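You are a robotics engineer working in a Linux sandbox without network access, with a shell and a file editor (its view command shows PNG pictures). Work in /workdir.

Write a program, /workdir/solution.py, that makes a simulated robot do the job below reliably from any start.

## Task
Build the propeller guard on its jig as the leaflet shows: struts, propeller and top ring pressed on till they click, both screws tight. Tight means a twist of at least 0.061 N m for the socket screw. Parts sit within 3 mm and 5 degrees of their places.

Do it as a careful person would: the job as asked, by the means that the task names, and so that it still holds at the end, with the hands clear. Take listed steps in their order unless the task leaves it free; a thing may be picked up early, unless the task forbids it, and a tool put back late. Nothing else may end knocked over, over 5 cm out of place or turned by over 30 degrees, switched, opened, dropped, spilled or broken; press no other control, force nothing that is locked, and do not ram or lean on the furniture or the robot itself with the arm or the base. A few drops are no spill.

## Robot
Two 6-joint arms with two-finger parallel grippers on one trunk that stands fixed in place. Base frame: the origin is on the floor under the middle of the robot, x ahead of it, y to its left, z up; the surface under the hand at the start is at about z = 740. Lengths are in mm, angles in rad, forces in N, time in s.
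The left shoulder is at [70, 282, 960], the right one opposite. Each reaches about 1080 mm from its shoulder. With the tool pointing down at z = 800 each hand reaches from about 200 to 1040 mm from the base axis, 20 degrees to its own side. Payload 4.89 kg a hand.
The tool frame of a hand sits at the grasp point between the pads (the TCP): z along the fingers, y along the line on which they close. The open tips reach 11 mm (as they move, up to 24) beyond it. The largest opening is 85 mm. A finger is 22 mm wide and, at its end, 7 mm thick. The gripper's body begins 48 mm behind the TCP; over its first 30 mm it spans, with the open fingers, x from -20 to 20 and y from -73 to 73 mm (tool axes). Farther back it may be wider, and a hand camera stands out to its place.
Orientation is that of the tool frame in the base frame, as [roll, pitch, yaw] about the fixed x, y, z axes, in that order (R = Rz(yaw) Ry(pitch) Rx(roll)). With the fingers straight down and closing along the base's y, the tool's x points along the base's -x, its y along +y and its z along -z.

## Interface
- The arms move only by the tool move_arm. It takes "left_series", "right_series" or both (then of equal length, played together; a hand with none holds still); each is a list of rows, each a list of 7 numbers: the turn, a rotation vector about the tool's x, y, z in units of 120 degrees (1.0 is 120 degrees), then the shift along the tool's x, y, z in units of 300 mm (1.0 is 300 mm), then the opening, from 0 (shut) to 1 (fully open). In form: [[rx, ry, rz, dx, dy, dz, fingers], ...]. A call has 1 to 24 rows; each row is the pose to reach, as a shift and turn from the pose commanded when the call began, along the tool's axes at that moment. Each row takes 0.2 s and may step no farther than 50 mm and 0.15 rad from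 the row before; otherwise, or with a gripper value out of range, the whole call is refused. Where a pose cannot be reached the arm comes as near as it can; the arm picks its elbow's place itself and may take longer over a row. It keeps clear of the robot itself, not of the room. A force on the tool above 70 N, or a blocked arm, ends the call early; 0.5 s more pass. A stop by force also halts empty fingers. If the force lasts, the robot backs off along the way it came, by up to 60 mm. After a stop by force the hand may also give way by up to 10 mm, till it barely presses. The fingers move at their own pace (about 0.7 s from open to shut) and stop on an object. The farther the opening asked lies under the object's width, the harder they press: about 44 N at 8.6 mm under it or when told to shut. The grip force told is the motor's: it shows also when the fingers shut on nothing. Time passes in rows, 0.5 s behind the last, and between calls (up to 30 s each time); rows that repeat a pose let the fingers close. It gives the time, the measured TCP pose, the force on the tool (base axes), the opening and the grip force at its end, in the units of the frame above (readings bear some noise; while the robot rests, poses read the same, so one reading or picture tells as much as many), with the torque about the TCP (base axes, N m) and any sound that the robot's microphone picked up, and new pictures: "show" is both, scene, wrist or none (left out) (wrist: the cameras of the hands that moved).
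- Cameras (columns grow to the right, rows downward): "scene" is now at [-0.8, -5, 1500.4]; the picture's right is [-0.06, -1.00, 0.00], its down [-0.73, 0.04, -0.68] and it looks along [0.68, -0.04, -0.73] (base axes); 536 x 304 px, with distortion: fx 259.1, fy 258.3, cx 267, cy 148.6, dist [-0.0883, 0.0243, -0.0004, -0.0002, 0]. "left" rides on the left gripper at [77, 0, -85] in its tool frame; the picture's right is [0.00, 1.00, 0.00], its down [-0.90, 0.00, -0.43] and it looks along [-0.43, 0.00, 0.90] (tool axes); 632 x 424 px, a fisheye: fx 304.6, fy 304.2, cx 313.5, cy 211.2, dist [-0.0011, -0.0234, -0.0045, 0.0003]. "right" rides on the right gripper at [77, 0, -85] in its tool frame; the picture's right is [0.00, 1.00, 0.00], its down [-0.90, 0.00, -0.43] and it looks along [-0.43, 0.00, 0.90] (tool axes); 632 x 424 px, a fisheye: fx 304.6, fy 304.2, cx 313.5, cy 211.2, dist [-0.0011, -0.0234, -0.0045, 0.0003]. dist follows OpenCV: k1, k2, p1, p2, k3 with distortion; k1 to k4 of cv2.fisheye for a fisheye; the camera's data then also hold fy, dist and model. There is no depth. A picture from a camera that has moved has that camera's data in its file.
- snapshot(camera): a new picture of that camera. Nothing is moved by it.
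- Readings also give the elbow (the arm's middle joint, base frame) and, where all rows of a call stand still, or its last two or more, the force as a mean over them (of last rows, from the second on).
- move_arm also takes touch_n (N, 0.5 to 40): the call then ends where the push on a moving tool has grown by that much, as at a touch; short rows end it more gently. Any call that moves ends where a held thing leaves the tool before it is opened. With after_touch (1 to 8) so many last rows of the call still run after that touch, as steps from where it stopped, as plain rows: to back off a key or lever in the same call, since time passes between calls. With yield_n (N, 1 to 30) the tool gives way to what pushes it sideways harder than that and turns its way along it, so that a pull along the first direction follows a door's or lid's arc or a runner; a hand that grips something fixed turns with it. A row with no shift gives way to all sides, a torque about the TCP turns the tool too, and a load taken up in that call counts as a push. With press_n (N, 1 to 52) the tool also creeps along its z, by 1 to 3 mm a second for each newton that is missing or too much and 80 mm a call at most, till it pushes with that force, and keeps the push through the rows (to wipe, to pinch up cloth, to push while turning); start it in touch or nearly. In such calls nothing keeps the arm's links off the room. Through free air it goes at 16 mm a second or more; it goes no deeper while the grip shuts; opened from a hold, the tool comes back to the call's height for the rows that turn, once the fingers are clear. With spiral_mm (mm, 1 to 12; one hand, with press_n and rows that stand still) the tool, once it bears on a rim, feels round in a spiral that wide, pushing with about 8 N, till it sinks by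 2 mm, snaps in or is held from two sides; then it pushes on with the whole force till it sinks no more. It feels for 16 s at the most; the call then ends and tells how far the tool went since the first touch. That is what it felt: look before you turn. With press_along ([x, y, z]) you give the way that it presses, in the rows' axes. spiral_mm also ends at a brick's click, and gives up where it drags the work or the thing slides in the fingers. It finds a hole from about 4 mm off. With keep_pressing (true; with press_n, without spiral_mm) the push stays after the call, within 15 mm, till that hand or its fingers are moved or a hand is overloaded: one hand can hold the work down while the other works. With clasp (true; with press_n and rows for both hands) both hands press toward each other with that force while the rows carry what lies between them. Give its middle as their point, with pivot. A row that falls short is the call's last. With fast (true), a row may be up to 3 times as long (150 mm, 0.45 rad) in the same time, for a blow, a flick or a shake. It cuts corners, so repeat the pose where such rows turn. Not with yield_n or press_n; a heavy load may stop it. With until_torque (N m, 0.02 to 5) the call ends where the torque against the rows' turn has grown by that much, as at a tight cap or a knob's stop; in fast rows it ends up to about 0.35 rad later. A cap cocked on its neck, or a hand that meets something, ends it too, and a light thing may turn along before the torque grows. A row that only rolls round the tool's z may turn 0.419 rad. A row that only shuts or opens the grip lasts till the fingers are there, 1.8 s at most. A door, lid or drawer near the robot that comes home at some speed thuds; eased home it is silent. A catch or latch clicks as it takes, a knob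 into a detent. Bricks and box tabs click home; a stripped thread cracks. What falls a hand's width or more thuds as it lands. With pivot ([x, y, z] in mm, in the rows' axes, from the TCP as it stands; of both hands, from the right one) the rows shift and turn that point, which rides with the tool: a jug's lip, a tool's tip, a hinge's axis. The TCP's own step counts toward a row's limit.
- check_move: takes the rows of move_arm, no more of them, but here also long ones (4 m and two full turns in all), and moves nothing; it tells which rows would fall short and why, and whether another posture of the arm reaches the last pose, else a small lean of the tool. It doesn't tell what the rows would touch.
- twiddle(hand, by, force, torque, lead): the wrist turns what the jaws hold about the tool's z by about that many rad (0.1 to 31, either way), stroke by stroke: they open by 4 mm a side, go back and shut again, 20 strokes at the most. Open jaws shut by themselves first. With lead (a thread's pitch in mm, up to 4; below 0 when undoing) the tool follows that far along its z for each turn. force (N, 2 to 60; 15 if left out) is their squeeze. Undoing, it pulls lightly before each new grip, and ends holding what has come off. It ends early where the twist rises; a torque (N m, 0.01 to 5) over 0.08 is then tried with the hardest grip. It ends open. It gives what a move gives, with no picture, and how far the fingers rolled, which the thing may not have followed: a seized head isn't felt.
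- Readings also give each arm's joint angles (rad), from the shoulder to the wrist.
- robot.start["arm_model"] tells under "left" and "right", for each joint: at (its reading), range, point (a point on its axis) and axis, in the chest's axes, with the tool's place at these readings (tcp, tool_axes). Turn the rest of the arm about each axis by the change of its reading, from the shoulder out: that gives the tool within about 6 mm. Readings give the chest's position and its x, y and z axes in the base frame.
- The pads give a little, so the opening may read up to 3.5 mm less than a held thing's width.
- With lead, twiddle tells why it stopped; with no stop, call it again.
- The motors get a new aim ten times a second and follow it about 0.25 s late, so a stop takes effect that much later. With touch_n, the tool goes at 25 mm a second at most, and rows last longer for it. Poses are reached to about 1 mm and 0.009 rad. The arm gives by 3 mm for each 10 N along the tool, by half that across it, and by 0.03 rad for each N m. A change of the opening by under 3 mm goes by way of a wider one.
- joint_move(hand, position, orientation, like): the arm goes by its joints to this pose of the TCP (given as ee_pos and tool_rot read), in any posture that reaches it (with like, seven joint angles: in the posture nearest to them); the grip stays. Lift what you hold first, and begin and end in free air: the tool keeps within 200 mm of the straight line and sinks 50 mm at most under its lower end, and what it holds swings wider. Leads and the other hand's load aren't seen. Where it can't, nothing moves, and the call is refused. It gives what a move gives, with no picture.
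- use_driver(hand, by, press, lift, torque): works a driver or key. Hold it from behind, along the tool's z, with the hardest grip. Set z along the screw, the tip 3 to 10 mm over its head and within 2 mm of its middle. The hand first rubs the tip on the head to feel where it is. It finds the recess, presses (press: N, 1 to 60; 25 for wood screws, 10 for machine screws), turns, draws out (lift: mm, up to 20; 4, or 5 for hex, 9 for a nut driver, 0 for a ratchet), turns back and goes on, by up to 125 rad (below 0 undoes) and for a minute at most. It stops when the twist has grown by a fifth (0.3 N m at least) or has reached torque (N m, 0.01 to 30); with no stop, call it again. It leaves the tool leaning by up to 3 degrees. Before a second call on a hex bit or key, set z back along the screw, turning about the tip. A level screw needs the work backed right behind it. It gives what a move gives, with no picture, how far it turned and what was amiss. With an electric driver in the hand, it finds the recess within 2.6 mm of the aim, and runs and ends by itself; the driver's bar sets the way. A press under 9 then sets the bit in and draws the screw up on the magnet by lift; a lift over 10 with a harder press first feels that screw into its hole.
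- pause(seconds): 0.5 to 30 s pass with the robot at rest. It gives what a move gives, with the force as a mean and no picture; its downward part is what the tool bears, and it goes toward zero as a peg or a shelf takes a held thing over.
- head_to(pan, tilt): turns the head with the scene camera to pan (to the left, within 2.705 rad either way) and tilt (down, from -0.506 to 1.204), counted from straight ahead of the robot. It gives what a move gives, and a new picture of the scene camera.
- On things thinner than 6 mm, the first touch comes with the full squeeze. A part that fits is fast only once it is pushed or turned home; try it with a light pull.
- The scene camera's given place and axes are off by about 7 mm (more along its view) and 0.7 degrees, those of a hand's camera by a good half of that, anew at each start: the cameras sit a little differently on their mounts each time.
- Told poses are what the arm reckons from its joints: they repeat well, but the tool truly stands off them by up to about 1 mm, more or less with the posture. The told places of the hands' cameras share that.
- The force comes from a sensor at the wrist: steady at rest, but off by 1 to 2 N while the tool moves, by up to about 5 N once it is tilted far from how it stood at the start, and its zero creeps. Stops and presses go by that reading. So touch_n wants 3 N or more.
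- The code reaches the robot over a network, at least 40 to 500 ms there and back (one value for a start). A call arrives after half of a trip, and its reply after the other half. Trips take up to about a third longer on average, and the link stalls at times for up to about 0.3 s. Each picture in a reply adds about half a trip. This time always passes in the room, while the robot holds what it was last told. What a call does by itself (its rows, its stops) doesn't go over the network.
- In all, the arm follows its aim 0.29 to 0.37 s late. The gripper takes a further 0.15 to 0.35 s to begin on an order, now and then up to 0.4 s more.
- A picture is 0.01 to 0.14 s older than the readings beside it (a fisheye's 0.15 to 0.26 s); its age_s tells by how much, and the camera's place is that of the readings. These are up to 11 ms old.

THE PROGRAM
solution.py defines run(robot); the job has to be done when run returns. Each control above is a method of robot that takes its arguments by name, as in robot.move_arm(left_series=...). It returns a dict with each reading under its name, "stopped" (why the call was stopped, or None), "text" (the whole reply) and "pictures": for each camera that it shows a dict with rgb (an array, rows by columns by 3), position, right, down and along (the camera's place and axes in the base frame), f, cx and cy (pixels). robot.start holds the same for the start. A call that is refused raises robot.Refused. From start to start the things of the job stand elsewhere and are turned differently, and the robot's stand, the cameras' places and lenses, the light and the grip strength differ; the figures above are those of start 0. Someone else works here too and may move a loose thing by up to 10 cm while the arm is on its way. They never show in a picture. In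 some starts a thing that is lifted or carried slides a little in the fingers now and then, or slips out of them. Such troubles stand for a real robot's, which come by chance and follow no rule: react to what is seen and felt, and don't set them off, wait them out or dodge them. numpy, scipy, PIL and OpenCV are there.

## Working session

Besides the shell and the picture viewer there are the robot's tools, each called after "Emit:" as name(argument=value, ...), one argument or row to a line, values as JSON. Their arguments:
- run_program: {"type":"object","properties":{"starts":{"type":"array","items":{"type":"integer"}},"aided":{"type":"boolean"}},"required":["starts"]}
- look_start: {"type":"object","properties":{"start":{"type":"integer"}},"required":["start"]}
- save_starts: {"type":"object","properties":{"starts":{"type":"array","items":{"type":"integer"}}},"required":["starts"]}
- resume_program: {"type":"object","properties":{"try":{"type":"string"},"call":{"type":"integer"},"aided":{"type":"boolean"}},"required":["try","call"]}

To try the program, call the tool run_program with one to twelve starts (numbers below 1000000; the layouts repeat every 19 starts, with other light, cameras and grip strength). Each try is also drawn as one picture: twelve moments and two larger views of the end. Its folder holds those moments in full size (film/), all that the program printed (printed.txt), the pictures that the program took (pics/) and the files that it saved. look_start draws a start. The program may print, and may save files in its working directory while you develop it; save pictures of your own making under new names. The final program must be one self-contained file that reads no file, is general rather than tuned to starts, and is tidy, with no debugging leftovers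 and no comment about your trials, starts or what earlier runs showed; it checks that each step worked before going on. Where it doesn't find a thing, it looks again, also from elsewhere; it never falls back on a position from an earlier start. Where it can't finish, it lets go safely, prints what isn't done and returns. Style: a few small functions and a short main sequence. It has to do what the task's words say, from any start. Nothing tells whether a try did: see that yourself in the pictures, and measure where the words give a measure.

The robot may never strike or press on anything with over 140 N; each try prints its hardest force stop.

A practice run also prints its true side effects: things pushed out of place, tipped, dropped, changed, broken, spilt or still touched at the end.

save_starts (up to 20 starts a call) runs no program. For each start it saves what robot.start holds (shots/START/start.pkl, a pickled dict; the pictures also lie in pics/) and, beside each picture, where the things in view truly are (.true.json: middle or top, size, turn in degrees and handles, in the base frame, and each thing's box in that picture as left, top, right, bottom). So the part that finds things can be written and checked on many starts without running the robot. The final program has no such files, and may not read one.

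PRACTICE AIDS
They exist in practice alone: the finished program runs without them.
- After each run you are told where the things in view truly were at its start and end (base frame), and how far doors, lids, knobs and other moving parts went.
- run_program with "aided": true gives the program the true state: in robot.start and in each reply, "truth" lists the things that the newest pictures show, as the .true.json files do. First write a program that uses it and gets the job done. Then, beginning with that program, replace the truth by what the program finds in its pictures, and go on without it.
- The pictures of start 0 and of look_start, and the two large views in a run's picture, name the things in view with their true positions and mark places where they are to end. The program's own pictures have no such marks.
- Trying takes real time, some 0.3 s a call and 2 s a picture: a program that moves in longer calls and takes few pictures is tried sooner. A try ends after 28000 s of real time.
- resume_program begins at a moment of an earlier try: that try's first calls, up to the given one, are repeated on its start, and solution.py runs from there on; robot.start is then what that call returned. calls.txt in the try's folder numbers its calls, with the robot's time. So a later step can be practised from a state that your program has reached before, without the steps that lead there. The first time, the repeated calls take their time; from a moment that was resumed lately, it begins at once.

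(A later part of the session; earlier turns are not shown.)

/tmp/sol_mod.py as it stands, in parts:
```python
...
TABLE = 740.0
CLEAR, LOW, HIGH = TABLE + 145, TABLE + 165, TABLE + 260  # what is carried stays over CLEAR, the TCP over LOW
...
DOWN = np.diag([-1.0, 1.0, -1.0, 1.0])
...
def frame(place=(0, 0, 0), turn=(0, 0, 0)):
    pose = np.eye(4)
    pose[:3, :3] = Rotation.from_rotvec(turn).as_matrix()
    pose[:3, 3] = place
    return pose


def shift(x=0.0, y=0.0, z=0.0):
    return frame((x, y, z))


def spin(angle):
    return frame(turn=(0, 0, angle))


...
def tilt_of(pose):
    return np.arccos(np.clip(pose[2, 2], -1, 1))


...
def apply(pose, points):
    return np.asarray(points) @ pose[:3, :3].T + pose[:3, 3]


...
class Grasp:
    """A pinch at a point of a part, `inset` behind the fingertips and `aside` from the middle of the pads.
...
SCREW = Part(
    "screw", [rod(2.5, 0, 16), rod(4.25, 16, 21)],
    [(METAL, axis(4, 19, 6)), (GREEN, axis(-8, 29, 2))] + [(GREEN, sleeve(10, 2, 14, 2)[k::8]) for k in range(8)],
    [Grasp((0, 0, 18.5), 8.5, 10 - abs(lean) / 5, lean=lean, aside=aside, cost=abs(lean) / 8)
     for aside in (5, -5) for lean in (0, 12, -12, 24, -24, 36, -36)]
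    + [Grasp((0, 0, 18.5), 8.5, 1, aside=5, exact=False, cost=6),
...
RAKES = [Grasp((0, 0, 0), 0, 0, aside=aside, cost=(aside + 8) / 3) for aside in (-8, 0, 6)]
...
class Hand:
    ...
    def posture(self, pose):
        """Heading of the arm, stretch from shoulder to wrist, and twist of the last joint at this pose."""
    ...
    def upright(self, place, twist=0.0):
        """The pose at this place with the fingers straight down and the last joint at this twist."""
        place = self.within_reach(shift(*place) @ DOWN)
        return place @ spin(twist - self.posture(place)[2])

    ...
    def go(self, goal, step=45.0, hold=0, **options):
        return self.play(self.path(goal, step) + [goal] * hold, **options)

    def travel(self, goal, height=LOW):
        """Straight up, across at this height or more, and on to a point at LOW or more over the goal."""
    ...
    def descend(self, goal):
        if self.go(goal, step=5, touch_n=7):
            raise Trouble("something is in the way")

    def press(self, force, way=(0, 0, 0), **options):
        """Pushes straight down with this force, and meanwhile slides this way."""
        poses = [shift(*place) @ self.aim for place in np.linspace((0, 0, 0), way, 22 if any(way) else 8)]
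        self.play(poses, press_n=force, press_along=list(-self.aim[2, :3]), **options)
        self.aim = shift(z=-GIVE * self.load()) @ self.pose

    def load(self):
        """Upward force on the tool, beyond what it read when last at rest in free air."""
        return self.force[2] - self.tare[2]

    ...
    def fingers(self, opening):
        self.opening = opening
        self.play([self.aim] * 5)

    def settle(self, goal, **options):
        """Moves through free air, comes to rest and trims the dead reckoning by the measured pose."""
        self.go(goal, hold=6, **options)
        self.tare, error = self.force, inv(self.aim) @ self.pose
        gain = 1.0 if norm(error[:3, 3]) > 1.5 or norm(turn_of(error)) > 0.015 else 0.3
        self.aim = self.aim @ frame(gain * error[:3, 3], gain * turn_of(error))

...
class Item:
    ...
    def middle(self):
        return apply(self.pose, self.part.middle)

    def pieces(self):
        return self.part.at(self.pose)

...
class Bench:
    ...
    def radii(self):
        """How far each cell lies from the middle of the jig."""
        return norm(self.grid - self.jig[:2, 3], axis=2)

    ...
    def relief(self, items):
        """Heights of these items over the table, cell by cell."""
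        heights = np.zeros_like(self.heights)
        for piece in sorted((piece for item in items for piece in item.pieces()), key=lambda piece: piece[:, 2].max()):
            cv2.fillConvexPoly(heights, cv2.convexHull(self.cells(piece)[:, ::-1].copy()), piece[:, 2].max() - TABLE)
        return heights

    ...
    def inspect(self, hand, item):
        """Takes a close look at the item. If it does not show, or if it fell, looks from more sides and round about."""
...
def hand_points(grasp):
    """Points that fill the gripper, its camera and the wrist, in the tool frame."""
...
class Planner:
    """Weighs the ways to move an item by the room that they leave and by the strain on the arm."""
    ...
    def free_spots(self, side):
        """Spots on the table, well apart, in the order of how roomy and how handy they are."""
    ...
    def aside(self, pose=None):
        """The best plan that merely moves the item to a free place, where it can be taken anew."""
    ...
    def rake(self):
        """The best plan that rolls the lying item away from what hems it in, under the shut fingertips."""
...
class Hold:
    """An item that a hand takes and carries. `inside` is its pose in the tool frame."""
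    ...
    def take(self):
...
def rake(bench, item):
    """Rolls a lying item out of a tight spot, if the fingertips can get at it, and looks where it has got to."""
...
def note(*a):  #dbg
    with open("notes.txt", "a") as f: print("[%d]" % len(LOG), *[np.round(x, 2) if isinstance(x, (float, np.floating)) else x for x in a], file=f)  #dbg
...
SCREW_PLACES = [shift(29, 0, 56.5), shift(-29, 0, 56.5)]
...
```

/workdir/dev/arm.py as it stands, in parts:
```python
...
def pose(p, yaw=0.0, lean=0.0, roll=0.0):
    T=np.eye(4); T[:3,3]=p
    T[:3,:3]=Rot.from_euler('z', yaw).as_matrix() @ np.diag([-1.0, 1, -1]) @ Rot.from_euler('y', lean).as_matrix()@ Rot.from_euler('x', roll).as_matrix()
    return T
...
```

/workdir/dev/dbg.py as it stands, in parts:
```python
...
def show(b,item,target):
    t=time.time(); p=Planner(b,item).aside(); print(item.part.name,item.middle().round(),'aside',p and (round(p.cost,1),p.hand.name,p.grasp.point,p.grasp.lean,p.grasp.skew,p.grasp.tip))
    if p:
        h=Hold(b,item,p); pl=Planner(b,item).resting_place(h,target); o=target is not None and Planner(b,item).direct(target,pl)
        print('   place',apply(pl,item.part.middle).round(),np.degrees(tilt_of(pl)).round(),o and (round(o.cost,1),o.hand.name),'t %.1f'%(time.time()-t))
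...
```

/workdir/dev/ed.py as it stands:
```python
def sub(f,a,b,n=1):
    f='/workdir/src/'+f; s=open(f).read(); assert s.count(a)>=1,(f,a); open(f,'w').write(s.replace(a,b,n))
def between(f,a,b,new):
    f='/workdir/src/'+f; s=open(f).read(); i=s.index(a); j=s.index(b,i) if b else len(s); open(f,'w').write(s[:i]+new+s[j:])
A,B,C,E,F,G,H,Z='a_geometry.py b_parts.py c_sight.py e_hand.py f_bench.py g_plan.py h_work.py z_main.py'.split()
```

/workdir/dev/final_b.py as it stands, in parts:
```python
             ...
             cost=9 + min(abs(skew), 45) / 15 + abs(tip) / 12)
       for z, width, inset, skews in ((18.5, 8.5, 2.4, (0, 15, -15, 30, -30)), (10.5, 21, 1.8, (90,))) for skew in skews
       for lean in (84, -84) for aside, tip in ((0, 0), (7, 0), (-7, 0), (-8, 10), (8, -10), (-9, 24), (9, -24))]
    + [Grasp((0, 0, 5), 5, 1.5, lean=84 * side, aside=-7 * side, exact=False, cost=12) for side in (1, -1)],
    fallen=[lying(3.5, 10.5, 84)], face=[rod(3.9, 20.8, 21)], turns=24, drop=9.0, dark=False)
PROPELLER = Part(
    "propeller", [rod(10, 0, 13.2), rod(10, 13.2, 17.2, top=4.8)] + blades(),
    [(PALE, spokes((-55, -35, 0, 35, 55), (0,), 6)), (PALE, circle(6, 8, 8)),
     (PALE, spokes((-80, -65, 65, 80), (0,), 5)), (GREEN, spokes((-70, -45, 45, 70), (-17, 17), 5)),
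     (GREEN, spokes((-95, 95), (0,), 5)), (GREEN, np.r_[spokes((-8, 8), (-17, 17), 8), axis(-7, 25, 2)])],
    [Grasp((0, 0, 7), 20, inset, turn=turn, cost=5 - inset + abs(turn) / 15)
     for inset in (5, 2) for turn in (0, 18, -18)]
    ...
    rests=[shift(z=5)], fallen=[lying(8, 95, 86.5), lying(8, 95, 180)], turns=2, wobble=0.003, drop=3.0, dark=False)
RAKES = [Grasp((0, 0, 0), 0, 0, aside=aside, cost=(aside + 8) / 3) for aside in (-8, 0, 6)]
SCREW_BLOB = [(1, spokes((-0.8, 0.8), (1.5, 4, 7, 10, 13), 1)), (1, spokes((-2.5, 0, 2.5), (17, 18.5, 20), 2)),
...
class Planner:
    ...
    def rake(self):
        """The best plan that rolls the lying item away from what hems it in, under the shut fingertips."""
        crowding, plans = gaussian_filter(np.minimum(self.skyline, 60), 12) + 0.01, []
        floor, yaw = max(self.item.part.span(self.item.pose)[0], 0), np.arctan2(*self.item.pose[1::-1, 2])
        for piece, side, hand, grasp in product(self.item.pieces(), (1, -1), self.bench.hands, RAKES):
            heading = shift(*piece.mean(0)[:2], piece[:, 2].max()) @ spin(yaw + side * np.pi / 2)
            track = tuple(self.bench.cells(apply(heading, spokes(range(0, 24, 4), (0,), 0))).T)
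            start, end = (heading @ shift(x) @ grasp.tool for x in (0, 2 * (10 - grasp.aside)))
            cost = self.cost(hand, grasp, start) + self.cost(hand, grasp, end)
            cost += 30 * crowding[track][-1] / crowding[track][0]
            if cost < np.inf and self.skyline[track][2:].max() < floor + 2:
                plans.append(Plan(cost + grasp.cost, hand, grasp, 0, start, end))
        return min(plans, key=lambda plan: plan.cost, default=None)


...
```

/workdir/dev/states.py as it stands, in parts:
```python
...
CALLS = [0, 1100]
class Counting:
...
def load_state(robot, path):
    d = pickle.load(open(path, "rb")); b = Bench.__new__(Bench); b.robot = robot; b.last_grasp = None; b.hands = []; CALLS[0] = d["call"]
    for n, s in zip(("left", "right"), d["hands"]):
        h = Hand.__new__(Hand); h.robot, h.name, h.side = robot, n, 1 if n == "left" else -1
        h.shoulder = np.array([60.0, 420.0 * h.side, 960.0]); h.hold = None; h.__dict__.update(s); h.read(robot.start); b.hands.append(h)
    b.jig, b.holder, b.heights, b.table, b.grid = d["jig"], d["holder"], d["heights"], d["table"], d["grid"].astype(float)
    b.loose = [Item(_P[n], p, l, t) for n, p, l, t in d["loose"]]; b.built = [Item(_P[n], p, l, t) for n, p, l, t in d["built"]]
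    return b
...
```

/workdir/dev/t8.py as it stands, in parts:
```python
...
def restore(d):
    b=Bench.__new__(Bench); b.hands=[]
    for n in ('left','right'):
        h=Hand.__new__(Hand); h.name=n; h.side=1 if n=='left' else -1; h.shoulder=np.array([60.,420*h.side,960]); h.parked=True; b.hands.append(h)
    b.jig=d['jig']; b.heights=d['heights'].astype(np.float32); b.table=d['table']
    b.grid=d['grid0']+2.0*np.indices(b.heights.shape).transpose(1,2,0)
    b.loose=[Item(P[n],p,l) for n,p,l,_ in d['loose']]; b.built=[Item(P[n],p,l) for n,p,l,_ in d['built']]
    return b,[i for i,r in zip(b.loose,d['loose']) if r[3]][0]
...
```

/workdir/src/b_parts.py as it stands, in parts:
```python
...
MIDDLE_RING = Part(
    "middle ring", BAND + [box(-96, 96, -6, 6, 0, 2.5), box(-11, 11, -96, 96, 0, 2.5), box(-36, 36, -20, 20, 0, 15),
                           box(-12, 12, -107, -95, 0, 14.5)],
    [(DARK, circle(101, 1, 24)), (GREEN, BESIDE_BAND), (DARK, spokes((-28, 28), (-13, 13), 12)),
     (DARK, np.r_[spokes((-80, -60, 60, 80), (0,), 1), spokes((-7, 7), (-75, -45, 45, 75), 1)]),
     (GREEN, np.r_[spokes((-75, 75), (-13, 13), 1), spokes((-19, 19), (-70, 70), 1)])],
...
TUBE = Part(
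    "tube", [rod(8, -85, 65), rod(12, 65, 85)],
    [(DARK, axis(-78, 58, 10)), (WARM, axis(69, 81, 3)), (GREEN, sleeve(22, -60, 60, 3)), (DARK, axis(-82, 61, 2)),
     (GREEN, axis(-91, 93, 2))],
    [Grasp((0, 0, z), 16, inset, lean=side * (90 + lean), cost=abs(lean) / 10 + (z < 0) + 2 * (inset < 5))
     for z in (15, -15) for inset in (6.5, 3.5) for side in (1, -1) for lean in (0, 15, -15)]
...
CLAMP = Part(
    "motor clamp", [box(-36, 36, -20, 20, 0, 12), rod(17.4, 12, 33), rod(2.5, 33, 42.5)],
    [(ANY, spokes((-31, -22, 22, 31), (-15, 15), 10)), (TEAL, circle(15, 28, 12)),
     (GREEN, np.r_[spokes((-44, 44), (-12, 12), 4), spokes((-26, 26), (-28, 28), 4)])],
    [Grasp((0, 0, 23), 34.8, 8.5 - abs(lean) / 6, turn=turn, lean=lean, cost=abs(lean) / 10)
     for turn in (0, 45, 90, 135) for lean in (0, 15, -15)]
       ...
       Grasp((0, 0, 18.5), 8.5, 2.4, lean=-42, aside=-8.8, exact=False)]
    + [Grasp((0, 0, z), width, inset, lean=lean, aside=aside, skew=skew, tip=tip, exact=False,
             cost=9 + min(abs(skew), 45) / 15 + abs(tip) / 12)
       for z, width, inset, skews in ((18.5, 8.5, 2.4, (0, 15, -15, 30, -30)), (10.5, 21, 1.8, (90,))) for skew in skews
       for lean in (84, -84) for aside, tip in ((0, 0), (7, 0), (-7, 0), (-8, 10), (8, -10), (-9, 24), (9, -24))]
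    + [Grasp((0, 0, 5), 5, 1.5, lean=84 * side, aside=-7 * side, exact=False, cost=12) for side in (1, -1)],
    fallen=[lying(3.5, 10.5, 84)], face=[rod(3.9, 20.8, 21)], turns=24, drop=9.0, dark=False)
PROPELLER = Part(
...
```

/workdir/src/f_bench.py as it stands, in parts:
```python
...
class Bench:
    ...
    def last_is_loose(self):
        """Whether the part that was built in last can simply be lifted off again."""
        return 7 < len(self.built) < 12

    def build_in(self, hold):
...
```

View /tmp/m.png

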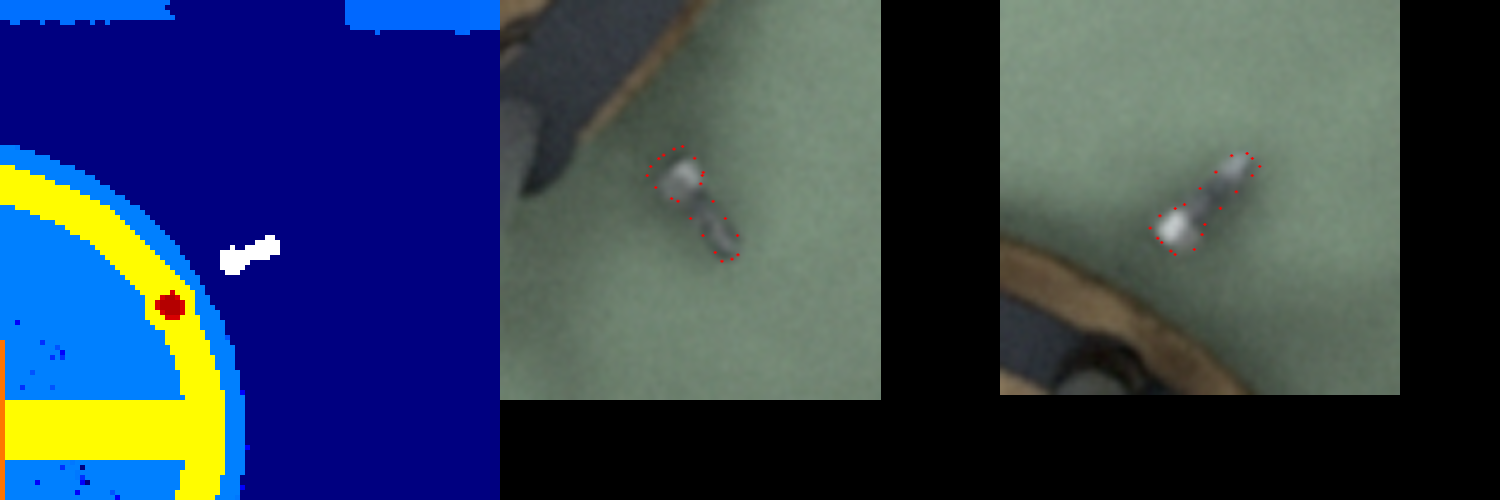

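```bash
cd /workdir/runs; for r in 02[2-9]* 03* 04[0-3]*; do [ -f $r/notes.txt ] && grep -B4 "stopped:.*left the tool" $r/notes.txt | grep -E "grip|left the tool" | cut -c1-70 | tr '\n' ' ' | sed "s/^/$r /;s/$/\n/"; done; cd /workdir/dev; cat > /tmp/cov.py <<'E'
from dbg import *
import pickle
b,item=restore(pickle.load(open('/tmp/b1047.pkl','rb')))
rng=np.random.default_rng(0); res=[]; t=time.time()
while len(res)<160:
    r,a,yaw=rng.uniform(120,165),rng.uniform(0,6.283),rng.uniform(0,6.283)
    item.pose=shift(*b.jig[:2,3]+r*np.array([np.cos(a),np.sin(a)]),TABLE)@spin(yaw)@SCREW.fallen[0]
    if norm((apply(item.pose,SCREW.corners)-b.jig[:3,3])[:,:2],axis=1).min()<117: continue
    if ((b.relief([item])>0)&(b.heights>0)&(b.radii()>121)).any(): continue
    P_=Planner(b,item); p=P_.aside(); k=None if p else P_.rake()
    res.append((r,np.degrees(a),np.degrees((np.arctan2(item.pose[1,2],item.pose[0,2])-a+np.pi)%6.283-np.pi),2 if p else 1 if k else 0,p.cost if p else k.cost if k else 0))
res=np.array(res); print('t',time.time()-t)
for lo,hi in ((120,130),(130,140),(140,150),(150,165)):
    m=res[(res[:,0]>=lo)&(res[:,0]<hi)]; print(lo,hi,[(m[:,3]==k).sum() for k in (2,1,0)])
print(res[res[:,3]==0][:,:3].round().astype(int).tolist())
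E
python - < /tmp/cov.py
```

```text
022_start20 [47] grip strut 8.8 [0.2 0.1 0.2] [ 0.22 -0.29 -0.18] [47] stopped: stopped in row 2 (left hand): the held thing left the to 
023_start20 [35] grip strut 8.8 [0.6 0.2 0.5] [ 0.13 -0.15  0.05] [35] stopped: stopped in row 8 (right hand): the held thing left the t 
028_start23 [77] grip motor clamp 34.8 [-2.4  1.   1.8] [-0.17  0.49  0.13] [77] stopped: stopped in row 5 (left hand): the held thing left the to 
029_start25 [68] grip middle ring 72.1 [-1.4 -3.1  5. ] [ 0.3  -0.25  0.06] [68] stopped: stopped in row 5 (left hand): the held thing left the to 
029_start38 [35] grip strut 8.8 [-0.2 -0.4 -0.1] [ 0.03 -0.02 -0.24] [35] stopped: stopped in row 2 (right hand): the held thing left the t 
041_start71 [117] grip propeller 19.9 [ 0.8 -2.  -0.5] [ 0.02  0.18 -0.26] [117] stopped: stopped in row 1 (right hand): the held thing left the  
041_start75 [71] grip motor clamp 34.9 [ 0.5  0.1 -0.3] [-0.05 -0.51 -0.07] [71] stopped: stopped in row 5 (right hand): the held thing left the t 
042_start76 [144] grip propeller 19.2 [-1.2  0.4  6.2] [-0.42 -0.08 -3.55] [144] stopped: stopped in row 3 (right hand): the held thing left the  
042_start90 [79] grip tube 15.6 [ 0.6  0.6 -0.9] [ 0.5  -0.04 -0.13] [79] stopped: stopped in row 3 (left hand): the held thing left the to 
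043_start111 [168] stopped: stopped in row 5 (right hand): the held thing left the  
t 69.47747278213501
120 130 [np.int64(3), np.int64(0), np.int64(17)]
130 140 [np.int64(14), np.int64(2), np.int64(18)]
140 150 [np.int64(28), np.int64(0), np.int64(13)]
150 165 [np.int64(51), np.int64(1), np.int64(13)]
[[147, 263, -157], [162, 294, -23], [133, 152, 128], [126, 241, -98], [142, 320, -74], [124, 300, -106], [131, 316, -24], [138, 71, -129], [129, 339, 62], [139, 264, -98], [159, 353, -99], [127, 350, -120], [154, 185, 60], [139, 295, -159], [147, 305, 17], [123, 137, -72], [142, 352, -162], [134, 97, 124], [150, 257, 73], [146, 2, -174], [128, 242, 98], [156, 176, 90], [128, 347, -148], [142, 293, -166], [139, 316, -15], [152, 284, -86], [135, 287, 64], [153, 307, 13], [152, 296, -32], [144, 293, -24], [154, 158, -36], [126, 261, 109], [129, 311, 163], [145, 4, 162], [138, 357, -115], [127, 212, -52], [126, 113, 55], [132, 26, -110], [125, 163, -111], [130, 270, -128], [141, 297, -142], [158, 273, -114], [138, 73, 175], [128, 208, -105], [150, 274, 36], [130, 250, -90], [129, 350, 162], [144, 303, 142], [152, 304, -150], [129, 229, -35], [143, 294, 55], [123, 278, -73], [139, 303, -4], [140, 278, 172], [126, 5, 61], [155, 299, 64], [143, 70, 121], [147, 260, 63], [133, 263, -149], [134, 83, 61], [132, 310, 57]]
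```

```bash
cd /workdir/dev; cat states.py build.py; grep -n STATE ../runs/043_start100/notes.txt; cat >> harness.py <<'E'
if DROP_SPEC.get("drag"):
    def run(robot):
        robot = Counting(robot); bench = load_state(robot, "/workdir/runs/" + DROP_SPEC["state"]); CALLS[1] = CALLS[0] + DROP_SPEC.get("cap", 200)
        item = min((i for i in bench.loose if i.part is SCREW), key=lambda i: i.middle()[1])
        hold = Hold(bench, item, Planner(bench, item).aside()).take(); hand = hold.hand
        spot = next(Planner(bench, item).free_spots(hand.side)); up = hand.upright((*spot, LOW), 0.0)
        hand.travel(up); hand.go(shift(*spot, TABLE + 27) @ shift(*-up[:3, 3]) @ up @ frame(turn=(0, 0.6, 0)) @ shift(z=-20))
        hand.hold = None; hand.fingers(40); hand.go(up); bench.loose.append(item)
        item.pose, item.lost = shift(*spot, TABLE) @ SCREW.fallen[0], True
        for turn, tip, piece in DROP_SPEC["drag"]:
            note("seen", bench.inspect(hand, item), item.middle(), np.degrees(np.arctan2(*item.pose[1::-1, 2])), [(t["centre"], t["tilt"]) for t in hand.reply["truth"] if "screw" in t["name"]])
            p = item.pieces()[piece]; yaw = np.arctan2(*item.pose[1::-1, 2])
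            heading = shift(*p.mean(0)[:2], p[:, 2].max()) @ spin(yaw + np.radians(turn))
            tools = [heading @ Grasp((0, 0, 0), 0, 0, turn=t, aside=-8 * s, tip=tip * s).tool for t, s in ((0, 1), (180, -1))]
            pick = min(tools, key=lambda t: abs(hand.posture(t)[2])); way = 36 * heading[:3, 0]
            hand.opening = 0.0
            hand.travel(pick); hand.descend(shift(z=8) @ pick); hand.settle(hand.aim)
            hand.go(shift(z=-4) @ pick, step=2, touch_n=3); note("touched", (hand.pose - pick)[:3, 3], hand.force - hand.tare)
            hand.press(4, way); note("raked", turn, tip, piece, way, (hand.pose - pick)[:3, 3], hand.force - hand.tare)
            hand.travel(hand.aim); item.pose, item.lost = shift(*way / 2) @ item.pose, True
        note("seen", bench.inspect(hand, item), item.middle(), np.degrees(np.arctan2(*item.pose[1::-1, 2])), [(t["centre"], t["tilt"]) for t in hand.reply["truth"] if "screw" in t["name"]])
E
python build.py drop '{"state":"043_start100/state_1.pkl","drag":[[90,20,1],[180,20,1],[0,20,1],[-90,30,0],[135,30,1]],"cap":160}'
```

```text
# practice harness: saves the bench before each step, or takes it up from such a file (STATE)
import traceback
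CALLS = [0, 1100]
class Counting:
    def __init__(self, robot): self._r = robot; self.start = robot.start; self.Refused = robot.Refused
    def __getattr__(self, name):
        f = getattr(self._r, name)
        def g(*a, **k):
            CALLS[0] += 1
            if CALLS[0] > CALLS[1]: raise SystemError("call cap")
            return f(*a, **k)
        return g
_P = {p.name: p for p in [*KIT, LOWER_RING]}
def save_state(b, name):
    pack = lambda i: (i.part.name, i.pose, i.lost, i.tries)
    d = dict(call=CALLS[0], jig=b.jig, holder=b.holder, heights=b.heights, table=b.table, grid=b.grid.astype(np.float32), loose=[pack(i) for i in b.loose], built=[pack(i) for i in b.built],
             hands=[dict(mount=h.mount, parked=h.parked, opening=h.opening, aim=h.aim, tare=h.tare, sounds=h.sounds) for h in b.hands])
    pickle.dump(d, open("state_%s.pkl" % name, "wb")); note("STATE", name, CALLS[0])
def load_state(robot, path):
    d = pickle.load(open(path, "rb")); b = Bench.__new__(Bench); b.robot = robot; b.last_grasp = None; b.hands = []; CALLS[0] = d["call"]
    for n, s in zip(("left", "right"), d["hands"]):
        h = Hand.__new__(Hand); h.robot, h.name, h.side = robot, n, 1 if n == "left" else -1
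        h.shoulder = np.array([60.0, 420.0 * h.side, 960.0]); h.hold = None; h.__dict__.update(s); h.read(robot.start); b.hands.append(h)
    b.jig, b.holder, b.heights, b.table, b.grid = d["jig"], d["holder"], d["heights"], d["table"], d["grid"].astype(float)
    b.loose = [Item(_P[n], p, l, t) for n, p, l, t in d["loose"]]; b.built = [Item(_P[n], p, l, t) for n, p, l, t in d["built"]]
    return b
_persist0 = persist
def persist(bench, step, *arguments):
    if step in (fit, tighten) and not any(h.hold for h in bench.hands): save_state(bench, len(bench.built) if step is fit else "key")
    return _persist0(bench, step, *arguments)
_run = run
def run(robot):
    _run(Counting(robot))
import glob,sys
def source(final=False, skip=()):
    s=''.join(open(f).read() for f in sorted(glob.glob('/workdir/src/*.py')) if not any(k in f for k in skip))
    if final: s=''.join(l for l in s.splitlines(True) if not l.rstrip().endswith('#dbg')).rstrip()+'\n'
    return s
if __name__=='__main__':
    s=source('final' in sys.argv)
    if 'final' not in sys.argv: s+=open('/workdir/dev/states.py').read()
    if 'drop' in sys.argv:
        s+='\nDROP_SPEC = %s\n'%sys.argv[sys.argv.index('drop')+1]+open('/workdir/dev/harness.py').read()
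    if 'drops' in sys.argv:
        s+='\nDROP_SPEC = %s\n'%sys.argv[sys.argv.index('drops')+1]+open('/workdir/dev/harness2.py').read()
    open('/workdir/solution.py','w').write(s)
8:[26] STATE 1 42
```

Emit:
resume_program(
  try="043_start100",
  call=42,
  aided=true,
)

```text
start 100: the program ran to its end; ended at 473 s after 115 calls; force stops 0; side effects: none; picture: runs/052_start100/film.png
truly, at the start (base frame, mm): spoked middle ring middle [733.0, 140.0, 751.0], turned -90.0 degrees; carbon arm tube middle [567.0, -112.0, 750.0], turned -90.0 degrees; motor clamp middle [581.0, -247.0, 761.0], turned -66.0 degrees; guard strut middle [593.0, 308.0, 802.0], turned -90.0 degrees; guard strut middle [593.0, 262.0, 802.0], turned -90.0 degrees; guard strut middle [593.0, 217.0, 802.0], turned -90.0 degrees; guard strut middle [593.0, 172.0, 802.0], turned -90.0 degrees; guard strut middle [593.0, 127.0, 802.0], turned -90.0 degrees; guard strut middle [593.0, 82.0, 802.0], turned -90.0 degrees; socket screw middle [546.0, 23.0, 750.0], turned -18.0 degrees; white propeller middle [675.0, -380.0, 754.0], turned 81.0 degrees; top guard ring middle [743.0, -440.0, 747.0], turned -90.0 degrees; lower guard ring middle [763.0, -100.0, 754.0], turned -90.0 degrees; red hex key middle [885.0, -272.0, 797.0], turned -90.0 degrees
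truly, at the end (base frame, mm): spoked middle ring middle [733.0, 140.0, 751.0], turned -90.0 degrees; carbon arm tube middle [567.0, -112.0, 750.0], turned -90.0 degrees; motor clamp middle [568.0, -243.0, 761.0], turned -66.0 degrees; guard strut middle [593.0, 308.0, 802.0], turned -90.0 degrees; guard strut middle [593.0, 262.0, 802.0], turned -90.0 degrees; guard strut middle [593.0, 217.0, 802.0], turned -90.0 degrees; guard strut middle [593.0, 172.0, 802.0], turned -90.0 degrees; guard strut middle [593.0, 127.0, 802.0], turned -90.0 degrees; guard strut middle [593.0, 82.0, 802.0], turned -90.0 degrees; socket screw middle [877.0, 157.0, 750.0], turned -149.0 degrees; socket screw middle [618.0, -290.0, 743.0], turned 145.0 degrees; white propeller middle [675.0, -380.0, 754.0], turned 81.0 degrees; top guard ring middle [743.0, -440.0, 747.0], turned -90.0 degrees; red hex key middle [885.0, -272.0, 797.0], turned -90.0 degrees; lower guard ring middle [763.0, -100.0, 754.0], turned -90.0 degrees
```

```bash
cd /workdir/runs/052_start100; cut -c1-200 notes.txt | grep -v "spot"; cat printed.txt
```

```text
[0] plan screw right 0.0 (0, 0, 18.5) 0 0.01 aside
[1] take screw [546.3  23.1 750.6] 0.87 [0.69 0.66 0.06]
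[1] grip screw 8.0 [0.  0.2 0. ] [ 0.27 -0.56  0.19]
[5] seen True [ 631.5  -300.64  743.63] 28.92 [([877.0, 157.0, 750.0], 0), ([632.0, -300.0, 743.0], 82)]
[5] touched [ 1.37 -0.01 -0.44] [0.1 0.5 0.7]
[5] raked 90 20 1 [-17.41  31.51   0.  ] [-16.83  32.09  -7.74] [-0.2 -0.3  1.4]
[9] seen True [ 620.67 -285.25  743.65] 28.43 [([877.0, 157.0, 750.0], 0), ([621.0, -285.0, 743.0], 83)]
[9] touched [ 0.44 -0.71 -0.36] [0.1 0.2 0.6]
[9] raked 180 20 1 [-31.66 -17.14   0.  ] [-30.96 -17.21  -7.96] [2.6 1.9 4.4]
[13] seen True [ 618.01 -286.66  743.65] 28.28 [([877.0, 157.0, 750.0], 0), ([618.0, -286.0, 743.0], 83)]
[13] touched [ 0.18 -0.13 -1.16] [-0.3 -0.2  0.6]
[13] raked 0 20 1 [31.7  17.05  0.  ] [31.58 16.77 -8.16] [-1.9 -1.5  2.9]
[17] seen True [ 616.98 -289.11  743.65] 32.54 [([877.0, 157.0, 750.0], 0), ([617.0, -289.0, 743.0], 83)]
[17] touched [ 0.38  0.32 -1.7 ] [-0.1  0.   1.1]
[17] raked -90 30 0 [ 19.36 -30.35   0.  ] [ 18.78 -29.88  -5.5 ] [-1.   2.   3.4]
[21] seen True [ 618.33 -290.44  743.65] 28.85 [([877.0, 157.0, 750.0], 0), ([618.0, -290.0, 743.0], 82)]
[21] touched [0.38 0.09 0.04] [ 0.  -0.4  0.6]
[21] raked 135 30 1 [-34.58  10.01   0.  ] [-33.22   9.39  -7.66] [ 3.2 -0.7  4.6]
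[25] seen True [ 617.71 -290.67  743.65] 29.1 [([877.0, 157.0, 750.0], 0), ([618.0, -290.0, 743.0], 82)]
```

```bash
cd /workdir/dev; cp -r ../src src_ctx10_a; cat > /tmp/x.py <<'E'
from ed import *
sub(B,'''       for z, width, inset, skews in ((18.5, 8.5, 2.4, (0, 15, -15, 30, -30)), (10.5, 21, 1.8, (90,))) for skew in skews
       for lean in (84, -84) for aside, tip in ((0, 0), (7, 0), (-7, 0), (-8, 10), (8, -10), (-9, 24), (9, -24))]
    + [Grasp((0, 0, 5), 5, 1.5, lean=84 * side, aside=-7 * side, exact=False, cost=12) for side in (1, -1)],
''','''       for z, width, inset, skews in ((18.5, 8.5, 2.4, (0, 15, -15, 30, -30)), (10.5, 21, 1.8, (90,))) for skew in skews
       for lean in (84, -84) for aside, tip in ((0, 0), (7, 0), (-7, 0), (-8, 10), (8, -10), (-9, 24), (9, -24))]
    + [Grasp((0, 0, z), width, inset, lean=lean, aside=aside * side, skew=skew, tip=tip * side, exact=False, cost=13)
       for z, width, inset, skew, aside, tip in (
           (18.5, 8.5, 1.8, 0, 7, 4), (18.5, 8.5, 1.8, 20, 7, 4), (18.5, 8.5, 1.8, -20, 7, 4), (18.5, 8.5, 2.2, 0, 0, 5),
           (10.5, 21, 1.2, 90, 7, 4), (10.5, 21, 1.4, 90, 0, 5), (10.5, 21, 1.6, 90, -9, 40), (18.5, 8.5, 2, 0, -9, 40))
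       for lean in (84, -84) for side in (1, -1)]
    + [Grasp((0, 0, 5), 5, inset, lean=84 * side, aside=aside * side, skew=skew, tip=tip * side, exact=False, cost=14)
       for inset, aside, tip in ((1.5, -7, 0), (1.0, -8, -10), (0.6, -9, -24)) for skew in (0, 25, -25) for side in (1, -1)],
''')
sub(B,'''RAKES = [Grasp((0, 0, 0), 0, 0, aside=aside, cost=(aside + 8) / 3) for aside in (-8, 0, 6)]''',
'''RAKES = [Grasp((0, 0, 0), 0, 0, turn=90 - 90 * side, aside=aside * side, tip=tip * side, cost=(aside + 8) / 3)
         for aside, tip in ((-8, 0), (-8, 10), (-8, 20), (0, 0), (0, 10), (6, 0), (6, 10)) for side in (1, -1)]''')
sub(G,'''            start, end = (heading @ shift(x) @ grasp.tool for x in (0, 2 * (10 - grasp.aside)))
            cost = self.cost(hand, grasp, start) + self.cost(hand, grasp, end)
            cost += 30 * crowding[track][-1] / crowding[track][0]
''','''            start, end = (heading @ shift(x) @ grasp.tool for x in (0, 2 * (10 - grasp.tool[0, 3] + 24 * grasp.tool[0, 2] * -1)))
            cost = sum(self.cost(hand, grasp, shift(z=2) @ tool) for tool in (start, end))
            cost += 30 * crowding[track][-1] / crowding[track][0]
''')
E
python - < /tmp/x.py; python build.py; cat > /tmp/x.py <<'E'
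from off import *
for g in RAKES: print(g.turn,g.aside,g.tip,apply(g.tool,[(0,0,24)]).round(1),g.tool[:3,2].round(2))
for g in SCREW.grasps[-18:]:
    t=shift(z=TABLE)@SCREW.fallen[0]; t=[t@spin(k*np.pi/12)@g.tool for k in range(24)]; t=min(t,key=lambda t:tilt_of(t@DOWN)); t0=inv(shift(z=TABLE)@SCREW.fallen[0])@t
    print(g.lean,g.aside,g.skew,g.tip,'lean',np.degrees(tilt_of(t@DOWN)).round(),'low',(apply(t,hand_points(g))[:,2].min()-TABLE).round(1),'padcentre z',apply(t0,(0,0,24)).round(1),'top',apply(t0,(0,0,-100)).round(0))
for g in SCREW.grasps[-18-32:-18]:
    t=shift(z=TABLE)@SCREW.fallen[0]; t=[t@spin(k*np.pi/12)@g.tool for k in range(24)]; t=min(t,key=lambda t:abs(t[2,1]) + (t[2,2]>0))
    print(g.point,g.lean,g.aside,g.skew,g.tip,'lean',np.degrees(tilt_of(t@DOWN)).round(),'low',(apply(t,hand_points(g))[:,2].min()-TABLE).round(1))
E
python - < /tmp/x.py
```

```text
0 -8 0 [[-8.  0.  0.]] [ 0.  0. -1.]
180 8 0 [[-8.  0.  0.]] [ 0.  0. -1.]
0 -8 10 [[-7.9  0.   1.4]] [-0.17  0.   -0.98]
180 8 -10 [[-7.9  0.   1.4]] [-0.17  0.   -0.98]
0 -8 20 [[-7.5  0.   2.7]] [-0.34  0.   -0.94]
180 8 -20 [[-7.5  0.   2.7]] [-0.34  0.   -0.94]
0 0 0 [[0. 0. 0.]] [ 0.  0. -1.]
180 0 0 [[0. 0. 0.]] [ 0.  0. -1.]
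0 0 10 [[0. 0. 0.]] [-0.17  0.   -0.98]
180 0 -10 [[0. 0. 0.]] [-0.17  0.   -0.98]
0 6 0 [[6. 0. 0.]] [ 0.  0. -1.]
180 -6 0 [[ 6. -0.  0.]] [ 0.  0. -1.]
0 6 10 [[ 5.9  0.  -1. ]] [-0.17  0.   -0.98]
180 -6 -10 [[ 5.9 -0.  -1. ]] [-0.17  0.   -0.98]
84 -7 0 0 lean 0.0 low 1.4 padcentre z [-0.  -2.2 11.8] top [  0. 121.  25.]
-84 7 0 0 lean 0.0 low 1.4 padcentre z [-0.  -2.2 11.8] top [  0. 121.  25.]
84 -7 25 0 lean 0.0 low 1.4 padcentre z [ 3.  -2.2 11.2] top [  3. 121.  24.]
-84 7 25 0 lean 0.0 low 1.4 padcentre z [ 3.  -2.2 11.2] top [  3. 121.  24.]
84 -7 -25 0 lean 0.0 low 1.4 padcentre z [-3.  -2.2 11.2] top [ -3. 121.  24.]
-84 7 -25 0 lean 0.0 low 1.4 padcentre z [-3.  -2.2 11.2] top [ -3. 121.  24.]
84 -8 0 -10 lean 10.0 low -1.4 padcentre z [-0.  -3.2 12.4] top [  0. 116.  47.]
-84 8 0 10 lean 10.0 low -1.4 padcentre z [-0.  -3.2 12.4] top [  0. 116.  47.]
84 -8 25 -10 lean 10.0 low -1.4 padcentre z [ 3.3 -3.1 11.7] top [ 12. 116.  44.]
-84 8 25 10 lean 10.0 low -1.4 padcentre z [ 3.3 -3.1 11.7] top [ 12. 116.  44.]
84 -8 -25 -10 lean 10.0 low -1.4 padcentre z [-3.3 -3.1 11.7] top [-12. 116.  44.]
-84 8 -25 10 lean 10.0 low -1.4 padcentre z [-3.3 -3.1 11.7] top [-12. 116.  44.]
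84 -9 0 -24 lean 24.0 low -5.8 padcentre z [-0.  -5.  12.5] top [  0. 102.  74.]
-84 9 0 24 lean 24.0 low -5.8 padcentre z [-0.  -5.  12.5] top [  0. 102.  74.]
84 -9 25 -24 lean 22.0 low -8.1 padcentre z [ 4.5 -3.9 11.8] top [ -3. 106.  69.]
-84 9 25 24 lean 22.0 low -8.1 padcentre z [ 4.5 -3.9 11.8] top [ -3. 106.  69.]
84 -9 -25 -24 lean 22.0 low -8.1 padcentre z [-4.5 -3.9 11.8] top [  3. 106.  69.]
-84 9 -25 24 lean 22.0 low -8.1 padcentre z [-4.5 -3.9 11.8] top [  3. 106.  69.]
(0, 0, 18.5) 84 7 0 4 lean 4.0 low 1.3
(0, 0, 18.5) 84 -7 0 -4 lean 4.0 low 1.3
(0, 0, 18.5) -84 7 0 4 lean 4.0 low 1.3
(0, 0, 18.5) -84 -7 0 -4 lean 4.0 low 1.3
(0, 0, 18.5) 84 7 20 4 lean 4.0 low 1.3
(0, 0, 18.5) 84 -7 20 -4 lean 4.0 low 1.3
(0, 0, 18.5) -84 7 20 4 lean 4.0 low 1.3
(0, 0, 18.5) -84 -7 20 -4 lean 4.0 low 1.3
(0, 0, 18.5) 84 7 -20 4 lean 4.0 low 1.3
(0, 0, 18.5) 84 -7 -20 -4 lean 4.0 low 1.3
(0, 0, 18.5) -84 7 -20 4 lean 4.0 low 1.3
(0, 0, 18.5) -84 -7 -20 -4 lean 4.0 low 1.3
(0, 0, 18.5) 84 0 0 5 lean 5.0 low 1.2
(0, 0, 18.5) 84 0 0 -5 lean 5.0 low 1.2
(0, 0, 18.5) -84 0 0 5 lean 5.0 low 1.2
(0, 0, 18.5) -84 0 0 -5 lean 5.0 low 1.2
(0, 0, 10.5) 84 7 90 4 lean 4.0 low 1.0
(0, 0, 10.5) 84 -7 90 -4 lean 4.0 low 1.0
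(0, 0, 10.5) -84 7 90 4 lean 4.0 low 1.0
(0, 0, 10.5) -84 -7 90 -4 lean 4.0 low 1.0
(0, 0, 10.5) 84 0 90 5 lean 5.0 low 1.1
(0, 0, 10.5) 84 0 90 -5 lean 5.0 low 1.1
(0, 0, 10.5) -84 0 90 5 lean 5.0 low 1.1
(0, 0, 10.5) -84 0 90 -5 lean 5.0 low 1.1
(0, 0, 10.5) 84 -9 90 40 lean 40.0 low 1.0
(0, 0, 10.5) 84 9 90 -40 lean 40.0 low 1.0
(0, 0, 10.5) -84 -9 90 40 lean 40.0 low 1.0
(0, 0, 10.5) -84 9 90 -40 lean 40.0 low 1.0
(0, 0, 18.5) 84 -9 0 40 lean 40.0 low 1.5
(0, 0, 18.5) 84 9 0 -40 lean 40.0 low 1.5
(0, 0, 18.5) -84 -9 0 40 lean 40.0 low 1.5
(0, 0, 18.5) -84 9 0 -40 lean 40.0 low 1.5
```

```bash
cd /workdir/dev; cp src_ctx10_a/*.py ../src/; cat > /tmp/x.py <<'E'
from ed import *
sub(B,'''RAKES = [Grasp((0, 0, 0), 0, 0, aside=aside, cost=(aside + 8) / 3) for aside in (-8, 0, 6)]''',
'''RAKES = [Grasp((0, 0, 0), 0, 0, aside=aside, tip=tip, cost=(aside + 8) / 3)
         for aside, tip in ((-8, 0), (-8, 10), (-8, 20), (0, 0), (0, 10), (0, 20), (6, 0), (6, 10))]''')
sub(G,'''        for piece, side, hand, grasp in product(self.item.pieces(), (1, -1), self.bench.hands, RAKES):
''','''        for piece, side, hand, grasp, flip in product(self.item.pieces(), (1, -1), self.bench.hands, RAKES, (0, np.pi)):
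''')
sub(G,'''            start, end = (heading @ shift(x) @ grasp.tool for x in (0, 2 * (10 - grasp.aside)))
            cost = self.cost(hand, grasp, start) + self.cost(hand, grasp, end)
''','''            start, end = (heading @ shift(x) @ grasp.tool @ spin(flip) for x in (0, 2 * (10 - grasp.aside)))
            cost = sum(self.cost(hand, grasp, shift(z=2) @ tool) for tool in (start, end))
''')
E
python - < /tmp/x.py; python build.py; cat > /tmp/cov2.py <<'E'
from dbg import *
import pickle
b,item=restore(pickle.load(open('/tmp/b1047.pkl','rb')))
rest=shift(z=TABLE)@SCREW.fallen[0]
def mk(z,width,skew,aside,tip):
    out=[]
    for lean in (84,-84):
      for side in (1,-1):
        if z<9 and side*lean<0: continue
        for sk in {skew,-skew} if skew<90 else (90,):
          for inset in np.arange(2.4,0.3,-0.2):
            g=Grasp((0,0,z),width,inset,lean=lean,aside=aside*side,skew=sk,tip=tip*side,exact=False)
            k=min(range(24),key=lambda k:tilt_of(rest@spin(k*np.pi/12)@Grasp((0,0,0),0,0,lean=lean).tool@DOWN)); t=spin(k*np.pi/12)@g.tool
            if apply(rest@t,hand_points(g))[:,2].min()>TABLE+1.1: out.append((g,t)); break
    return out
C={}
for z,width,skews in ((18.5,8.5,(0,15,30)),(10.5,21,(90,)),(5,5,(0,25))):
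  for skew in skews:
    for aside,tip in ((0,0),(7,0),(-7,0),(-8,10),(-9,24),(-9,40),(7,4),(0,5),(0,10)):
        if z<9 and aside>=0: continue
        gs=mk(z,width,skew,aside,tip)
        if gs: C[(z,skew,aside,tip,round(gs[0][0].inset,1))]=gs
keys=list(C); rng=np.random.default_rng(0); res=[]; M=[]; t=time.time()
while len(res)<240:
    r,a,yaw=rng.uniform(120,165),rng.uniform(0,6.283),rng.uniform(0,6.283)
    item.pose=shift(*b.jig[:2,3]+r*np.array([np.cos(a),np.sin(a)]),TABLE)@spin(yaw)@SCREW.fallen[0]
    if norm((apply(item.pose,SCREW.corners)-b.jig[:3,3])[:,:2],axis=1).min()<117: continue
    if ((b.relief([item])>0)&(b.heights>0)&(b.radii()>121)).any(): continue
    P_=Planner(b,item)
    M.append([any(P_.cost(h,g,item.pose@tl)<np.inf for g,tl in C[k] for h in b.hands) for k in keys])
    res.append((r,np.degrees(a),np.degrees((np.arctan2(item.pose[1,2],item.pose[0,2])-a+np.pi)%6.283-np.pi),bool(P_.rake())))
M=np.array(M); res=np.array(res); print('t',time.time()-t)
have=np.array([k[0]>9 and (k[2],k[3]) in ((0,0),(7,0),(-7,0),(-8,10),(-9,24)) or k[:4]==(5,0,-7,0) for k in keys])
cov=M[:,have].any(1); print('have',cov.sum(),'rake',(cov|(res[:,3]>0)).sum(),'all',M.any(1).sum(),(M.any(1)|(res[:,3]>0)).sum())
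for _ in range(8):
    gain=(M&~cov[:,None]).sum(0); j=gain.argmax(); cov|=M[:,j]; print(keys[j],gain[j],cov.sum(),(cov|(res[:,3]>0)).sum())
print(sorted(res[~cov&(res[:,3]==0)][:,:3].round().astype(int).tolist(),key=lambda r:r[1]))
E
python - < /tmp/cov2.py
```

```text
t 59.4934139251709
have 141 rake 164 all 162 173
(5, 0, -9, 40, np.float64(0.6)) 8 149 166
(18.5, 30, -9, 40, np.float64(2.4)) 5 154 167
(18.5, 30, 0, 10, np.float64(1.2)) 3 157 169
(18.5, 15, 0, 10, np.float64(1.2)) 2 159 171
(18.5, 0, 0, 10, np.float64(1.2)) 1 160 172
(18.5, 30, 7, 4, np.float64(1.8)) 1 161 173
(10.5, 90, 0, 5, np.float64(1.4)) 1 162 173
(18.5, 0, 0, 0, np.float64(2.4)) 0 162 173
[[136, 4, -120], [126, 5, 61], [163, 11, -77], [141, 47, -5], [130, 47, -92], [126, 113, 55], [156, 162, 63], [154, 175, -10], [154, 185, 60], [124, 237, -69], [128, 242, 98], [130, 250, -90], [137, 255, 98], [150, 257, 73], [147, 260, 63], [126, 261, 109], [131, 261, -180], [147, 263, -157], [133, 263, -149], [139, 264, -98], [130, 270, -128], [126, 270, -119], [161, 271, 177], [158, 273, -114], [150, 274, 36], [123, 278, -73], [140, 278, 172], [131, 278, -96], [128, 278, -3], [128, 282, 86], [152, 284, -86], [138, 284, 153], [146, 286, 103], [135, 287, 64], [142, 293, -166], [144, 293, -24], [162, 294, -23], [143, 294, 55], [139, 295, -159], [152, 296, -32], [141, 296, 36], [131, 296, -155], [141, 297, -142], [155, 299, 64], [141, 299, 160], [124, 300, -106], [139, 301, -26], [144, 303, 142], [139, 303, -4], [152, 304, -150], [147, 305, 17], [126, 305, 58], [153, 307, 13], [132, 310, 57], [129, 311, 163], [138, 313, 115], [139, 316, -15], [142, 320, -74], [134, 320, 45], [141, 322, 113], [129, 339, 62], [139, 346, 89], [128, 347, -148], [127, 350, -120], [129, 350, 162], [159, 353, -99], [140, 358, -139]]
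```

```bash
cd /workdir/dev; cat > /tmp/x.py <<'E'
from ed import *
sub(B,'''    + [Grasp((0, 0, z), width, inset, lean=lean, aside=aside, skew=skew, tip=tip, exact=False,
             cost=9 + min(abs(skew), 45) / 15 + abs(tip) / 12)
       for z, width, inset, skews in ((18.5, 8.5, 2.4, (0, 15, -15, 30, -30)), (10.5, 21, 1.8, (90,))) for skew in skews
       for lean in (84, -84) for aside, tip in ((0, 0), (7, 0), (-7, 0), (-8, 10), (8, -10), (-9, 24), (9, -24))]
    + [Grasp((0, 0, 5), 5, 1.5, lean=84 * side, aside=-7 * side, exact=False, cost=12) for side in (1, -1)],
''','''    + [Grasp((0, 0, z), width, inset - less, lean=lean, aside=aside * side, skew=skew, tip=tip * side, exact=False,
             cost=9 + min(abs(skew), 45) / 15 + tip / 12 + 4 * less)
       for z, width, inset, skews in ((18.5, 8.5, 2.4, (0, 15, -15, 30, -30)), (10.5, 21, 1.8, (90,))) for skew in skews
       for aside, tip, less in ((0, 0, 0), (7, 0, 0), (-8, 10, 0), (-9, 24, 0), (-9, 40, 0.2), (7, 4, 0.6), (0, 10, 1.2))
       for lean in (84, -84) for side in (1, -1)]
    + [Grasp((0, 0, 5), 5, inset, lean=84 * side, aside=aside * side, tip=tip * side, exact=False, cost=12 + tip / 6)
       for inset, aside, tip in ((1.5, -7, 0), (1.2, -8, 10), (0.9, -9, 24)) for side in (1, -1)],
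''')
sub(H,'''    hand.press(4, way)
''','''    hand.press(4)
    hand.press(4, way)
''')
sub(F,'''        """Whether the part that was built in last can simply be lifted off again."""
        return 7 < len(self.built) < 12
''','''        """Whether the part that was built in last can simply be lifted off again; a screw catches in its thread."""
        return self.built[-1].part in (MIDDLE_RING, TUBE, CLAMP)
''')
E
python - < /tmp/x.py; python build.py; cat > /tmp/x.py <<'E'
from dbg import *
import pickle
b,item=restore(pickle.load(open('/tmp/b1047.pkl','rb'))); b.last_grasp=None
show(b,item,b.jig@SCREW_PLACES[1]); p=Planner(b,item).aside(); print(p.grasp, np.degrees(tilt_of(p.pick@DOWN)))
k=Planner(b,item).rake(); print(k and (k.cost,k.grasp))
for g in SCREW.grasps[16:]:
    t=shift(z=TABLE)@SCREW.fallen[0]; t=[t@spin(k*np.pi/12)@g.tool for k in range(24)]
    low=max((apply(x,hand_points(g))[:,2].min()-TABLE).round(1) for x in t)
    if low<1.05: print(g.point,g.lean,g.aside,g.skew,g.tip,low)
E
python - < /tmp/x.py; grep -n "last_is_loose" ../src/*.py; awk 'length>120' ../src/b_parts.py ../src/g_plan.py ../src/f_bench.py | grep -v dbg
```

```text
screw [542. -29. 744.] aside (np.float64(19.3), 'left', (0, 0, 5), -84, 0.0, -24)
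   place [553.  58. 747.] 84.0 (np.float64(14.9), 'left') t 73.4
Grasp(point=(0, 0, 5), width=5, inset=0.9, turn=0.0, lean=-84, aside=9, skew=0.0, tip=-24, cost=16.0, exact=False) 23.999999999999975
None
../src/f_bench.py:144:    def last_is_loose(self):
../src/h_work.py:220:    while bench.last_is_loose():
../src/h_work.py:236:    if bench.last_is_loose():
../src/h_work.py:248:    while bench.last_is_loose() and not bench.sits(bench.handiest(bench.built[-1]), bench.built[-1]):
       for aside, tip, less in ((0, 0, 0), (7, 0, 0), (-8, 10, 0), (-9, 24, 0), (-9, 40, 0.2), (7, 4, 0.6), (0, 10, 1.2))
```

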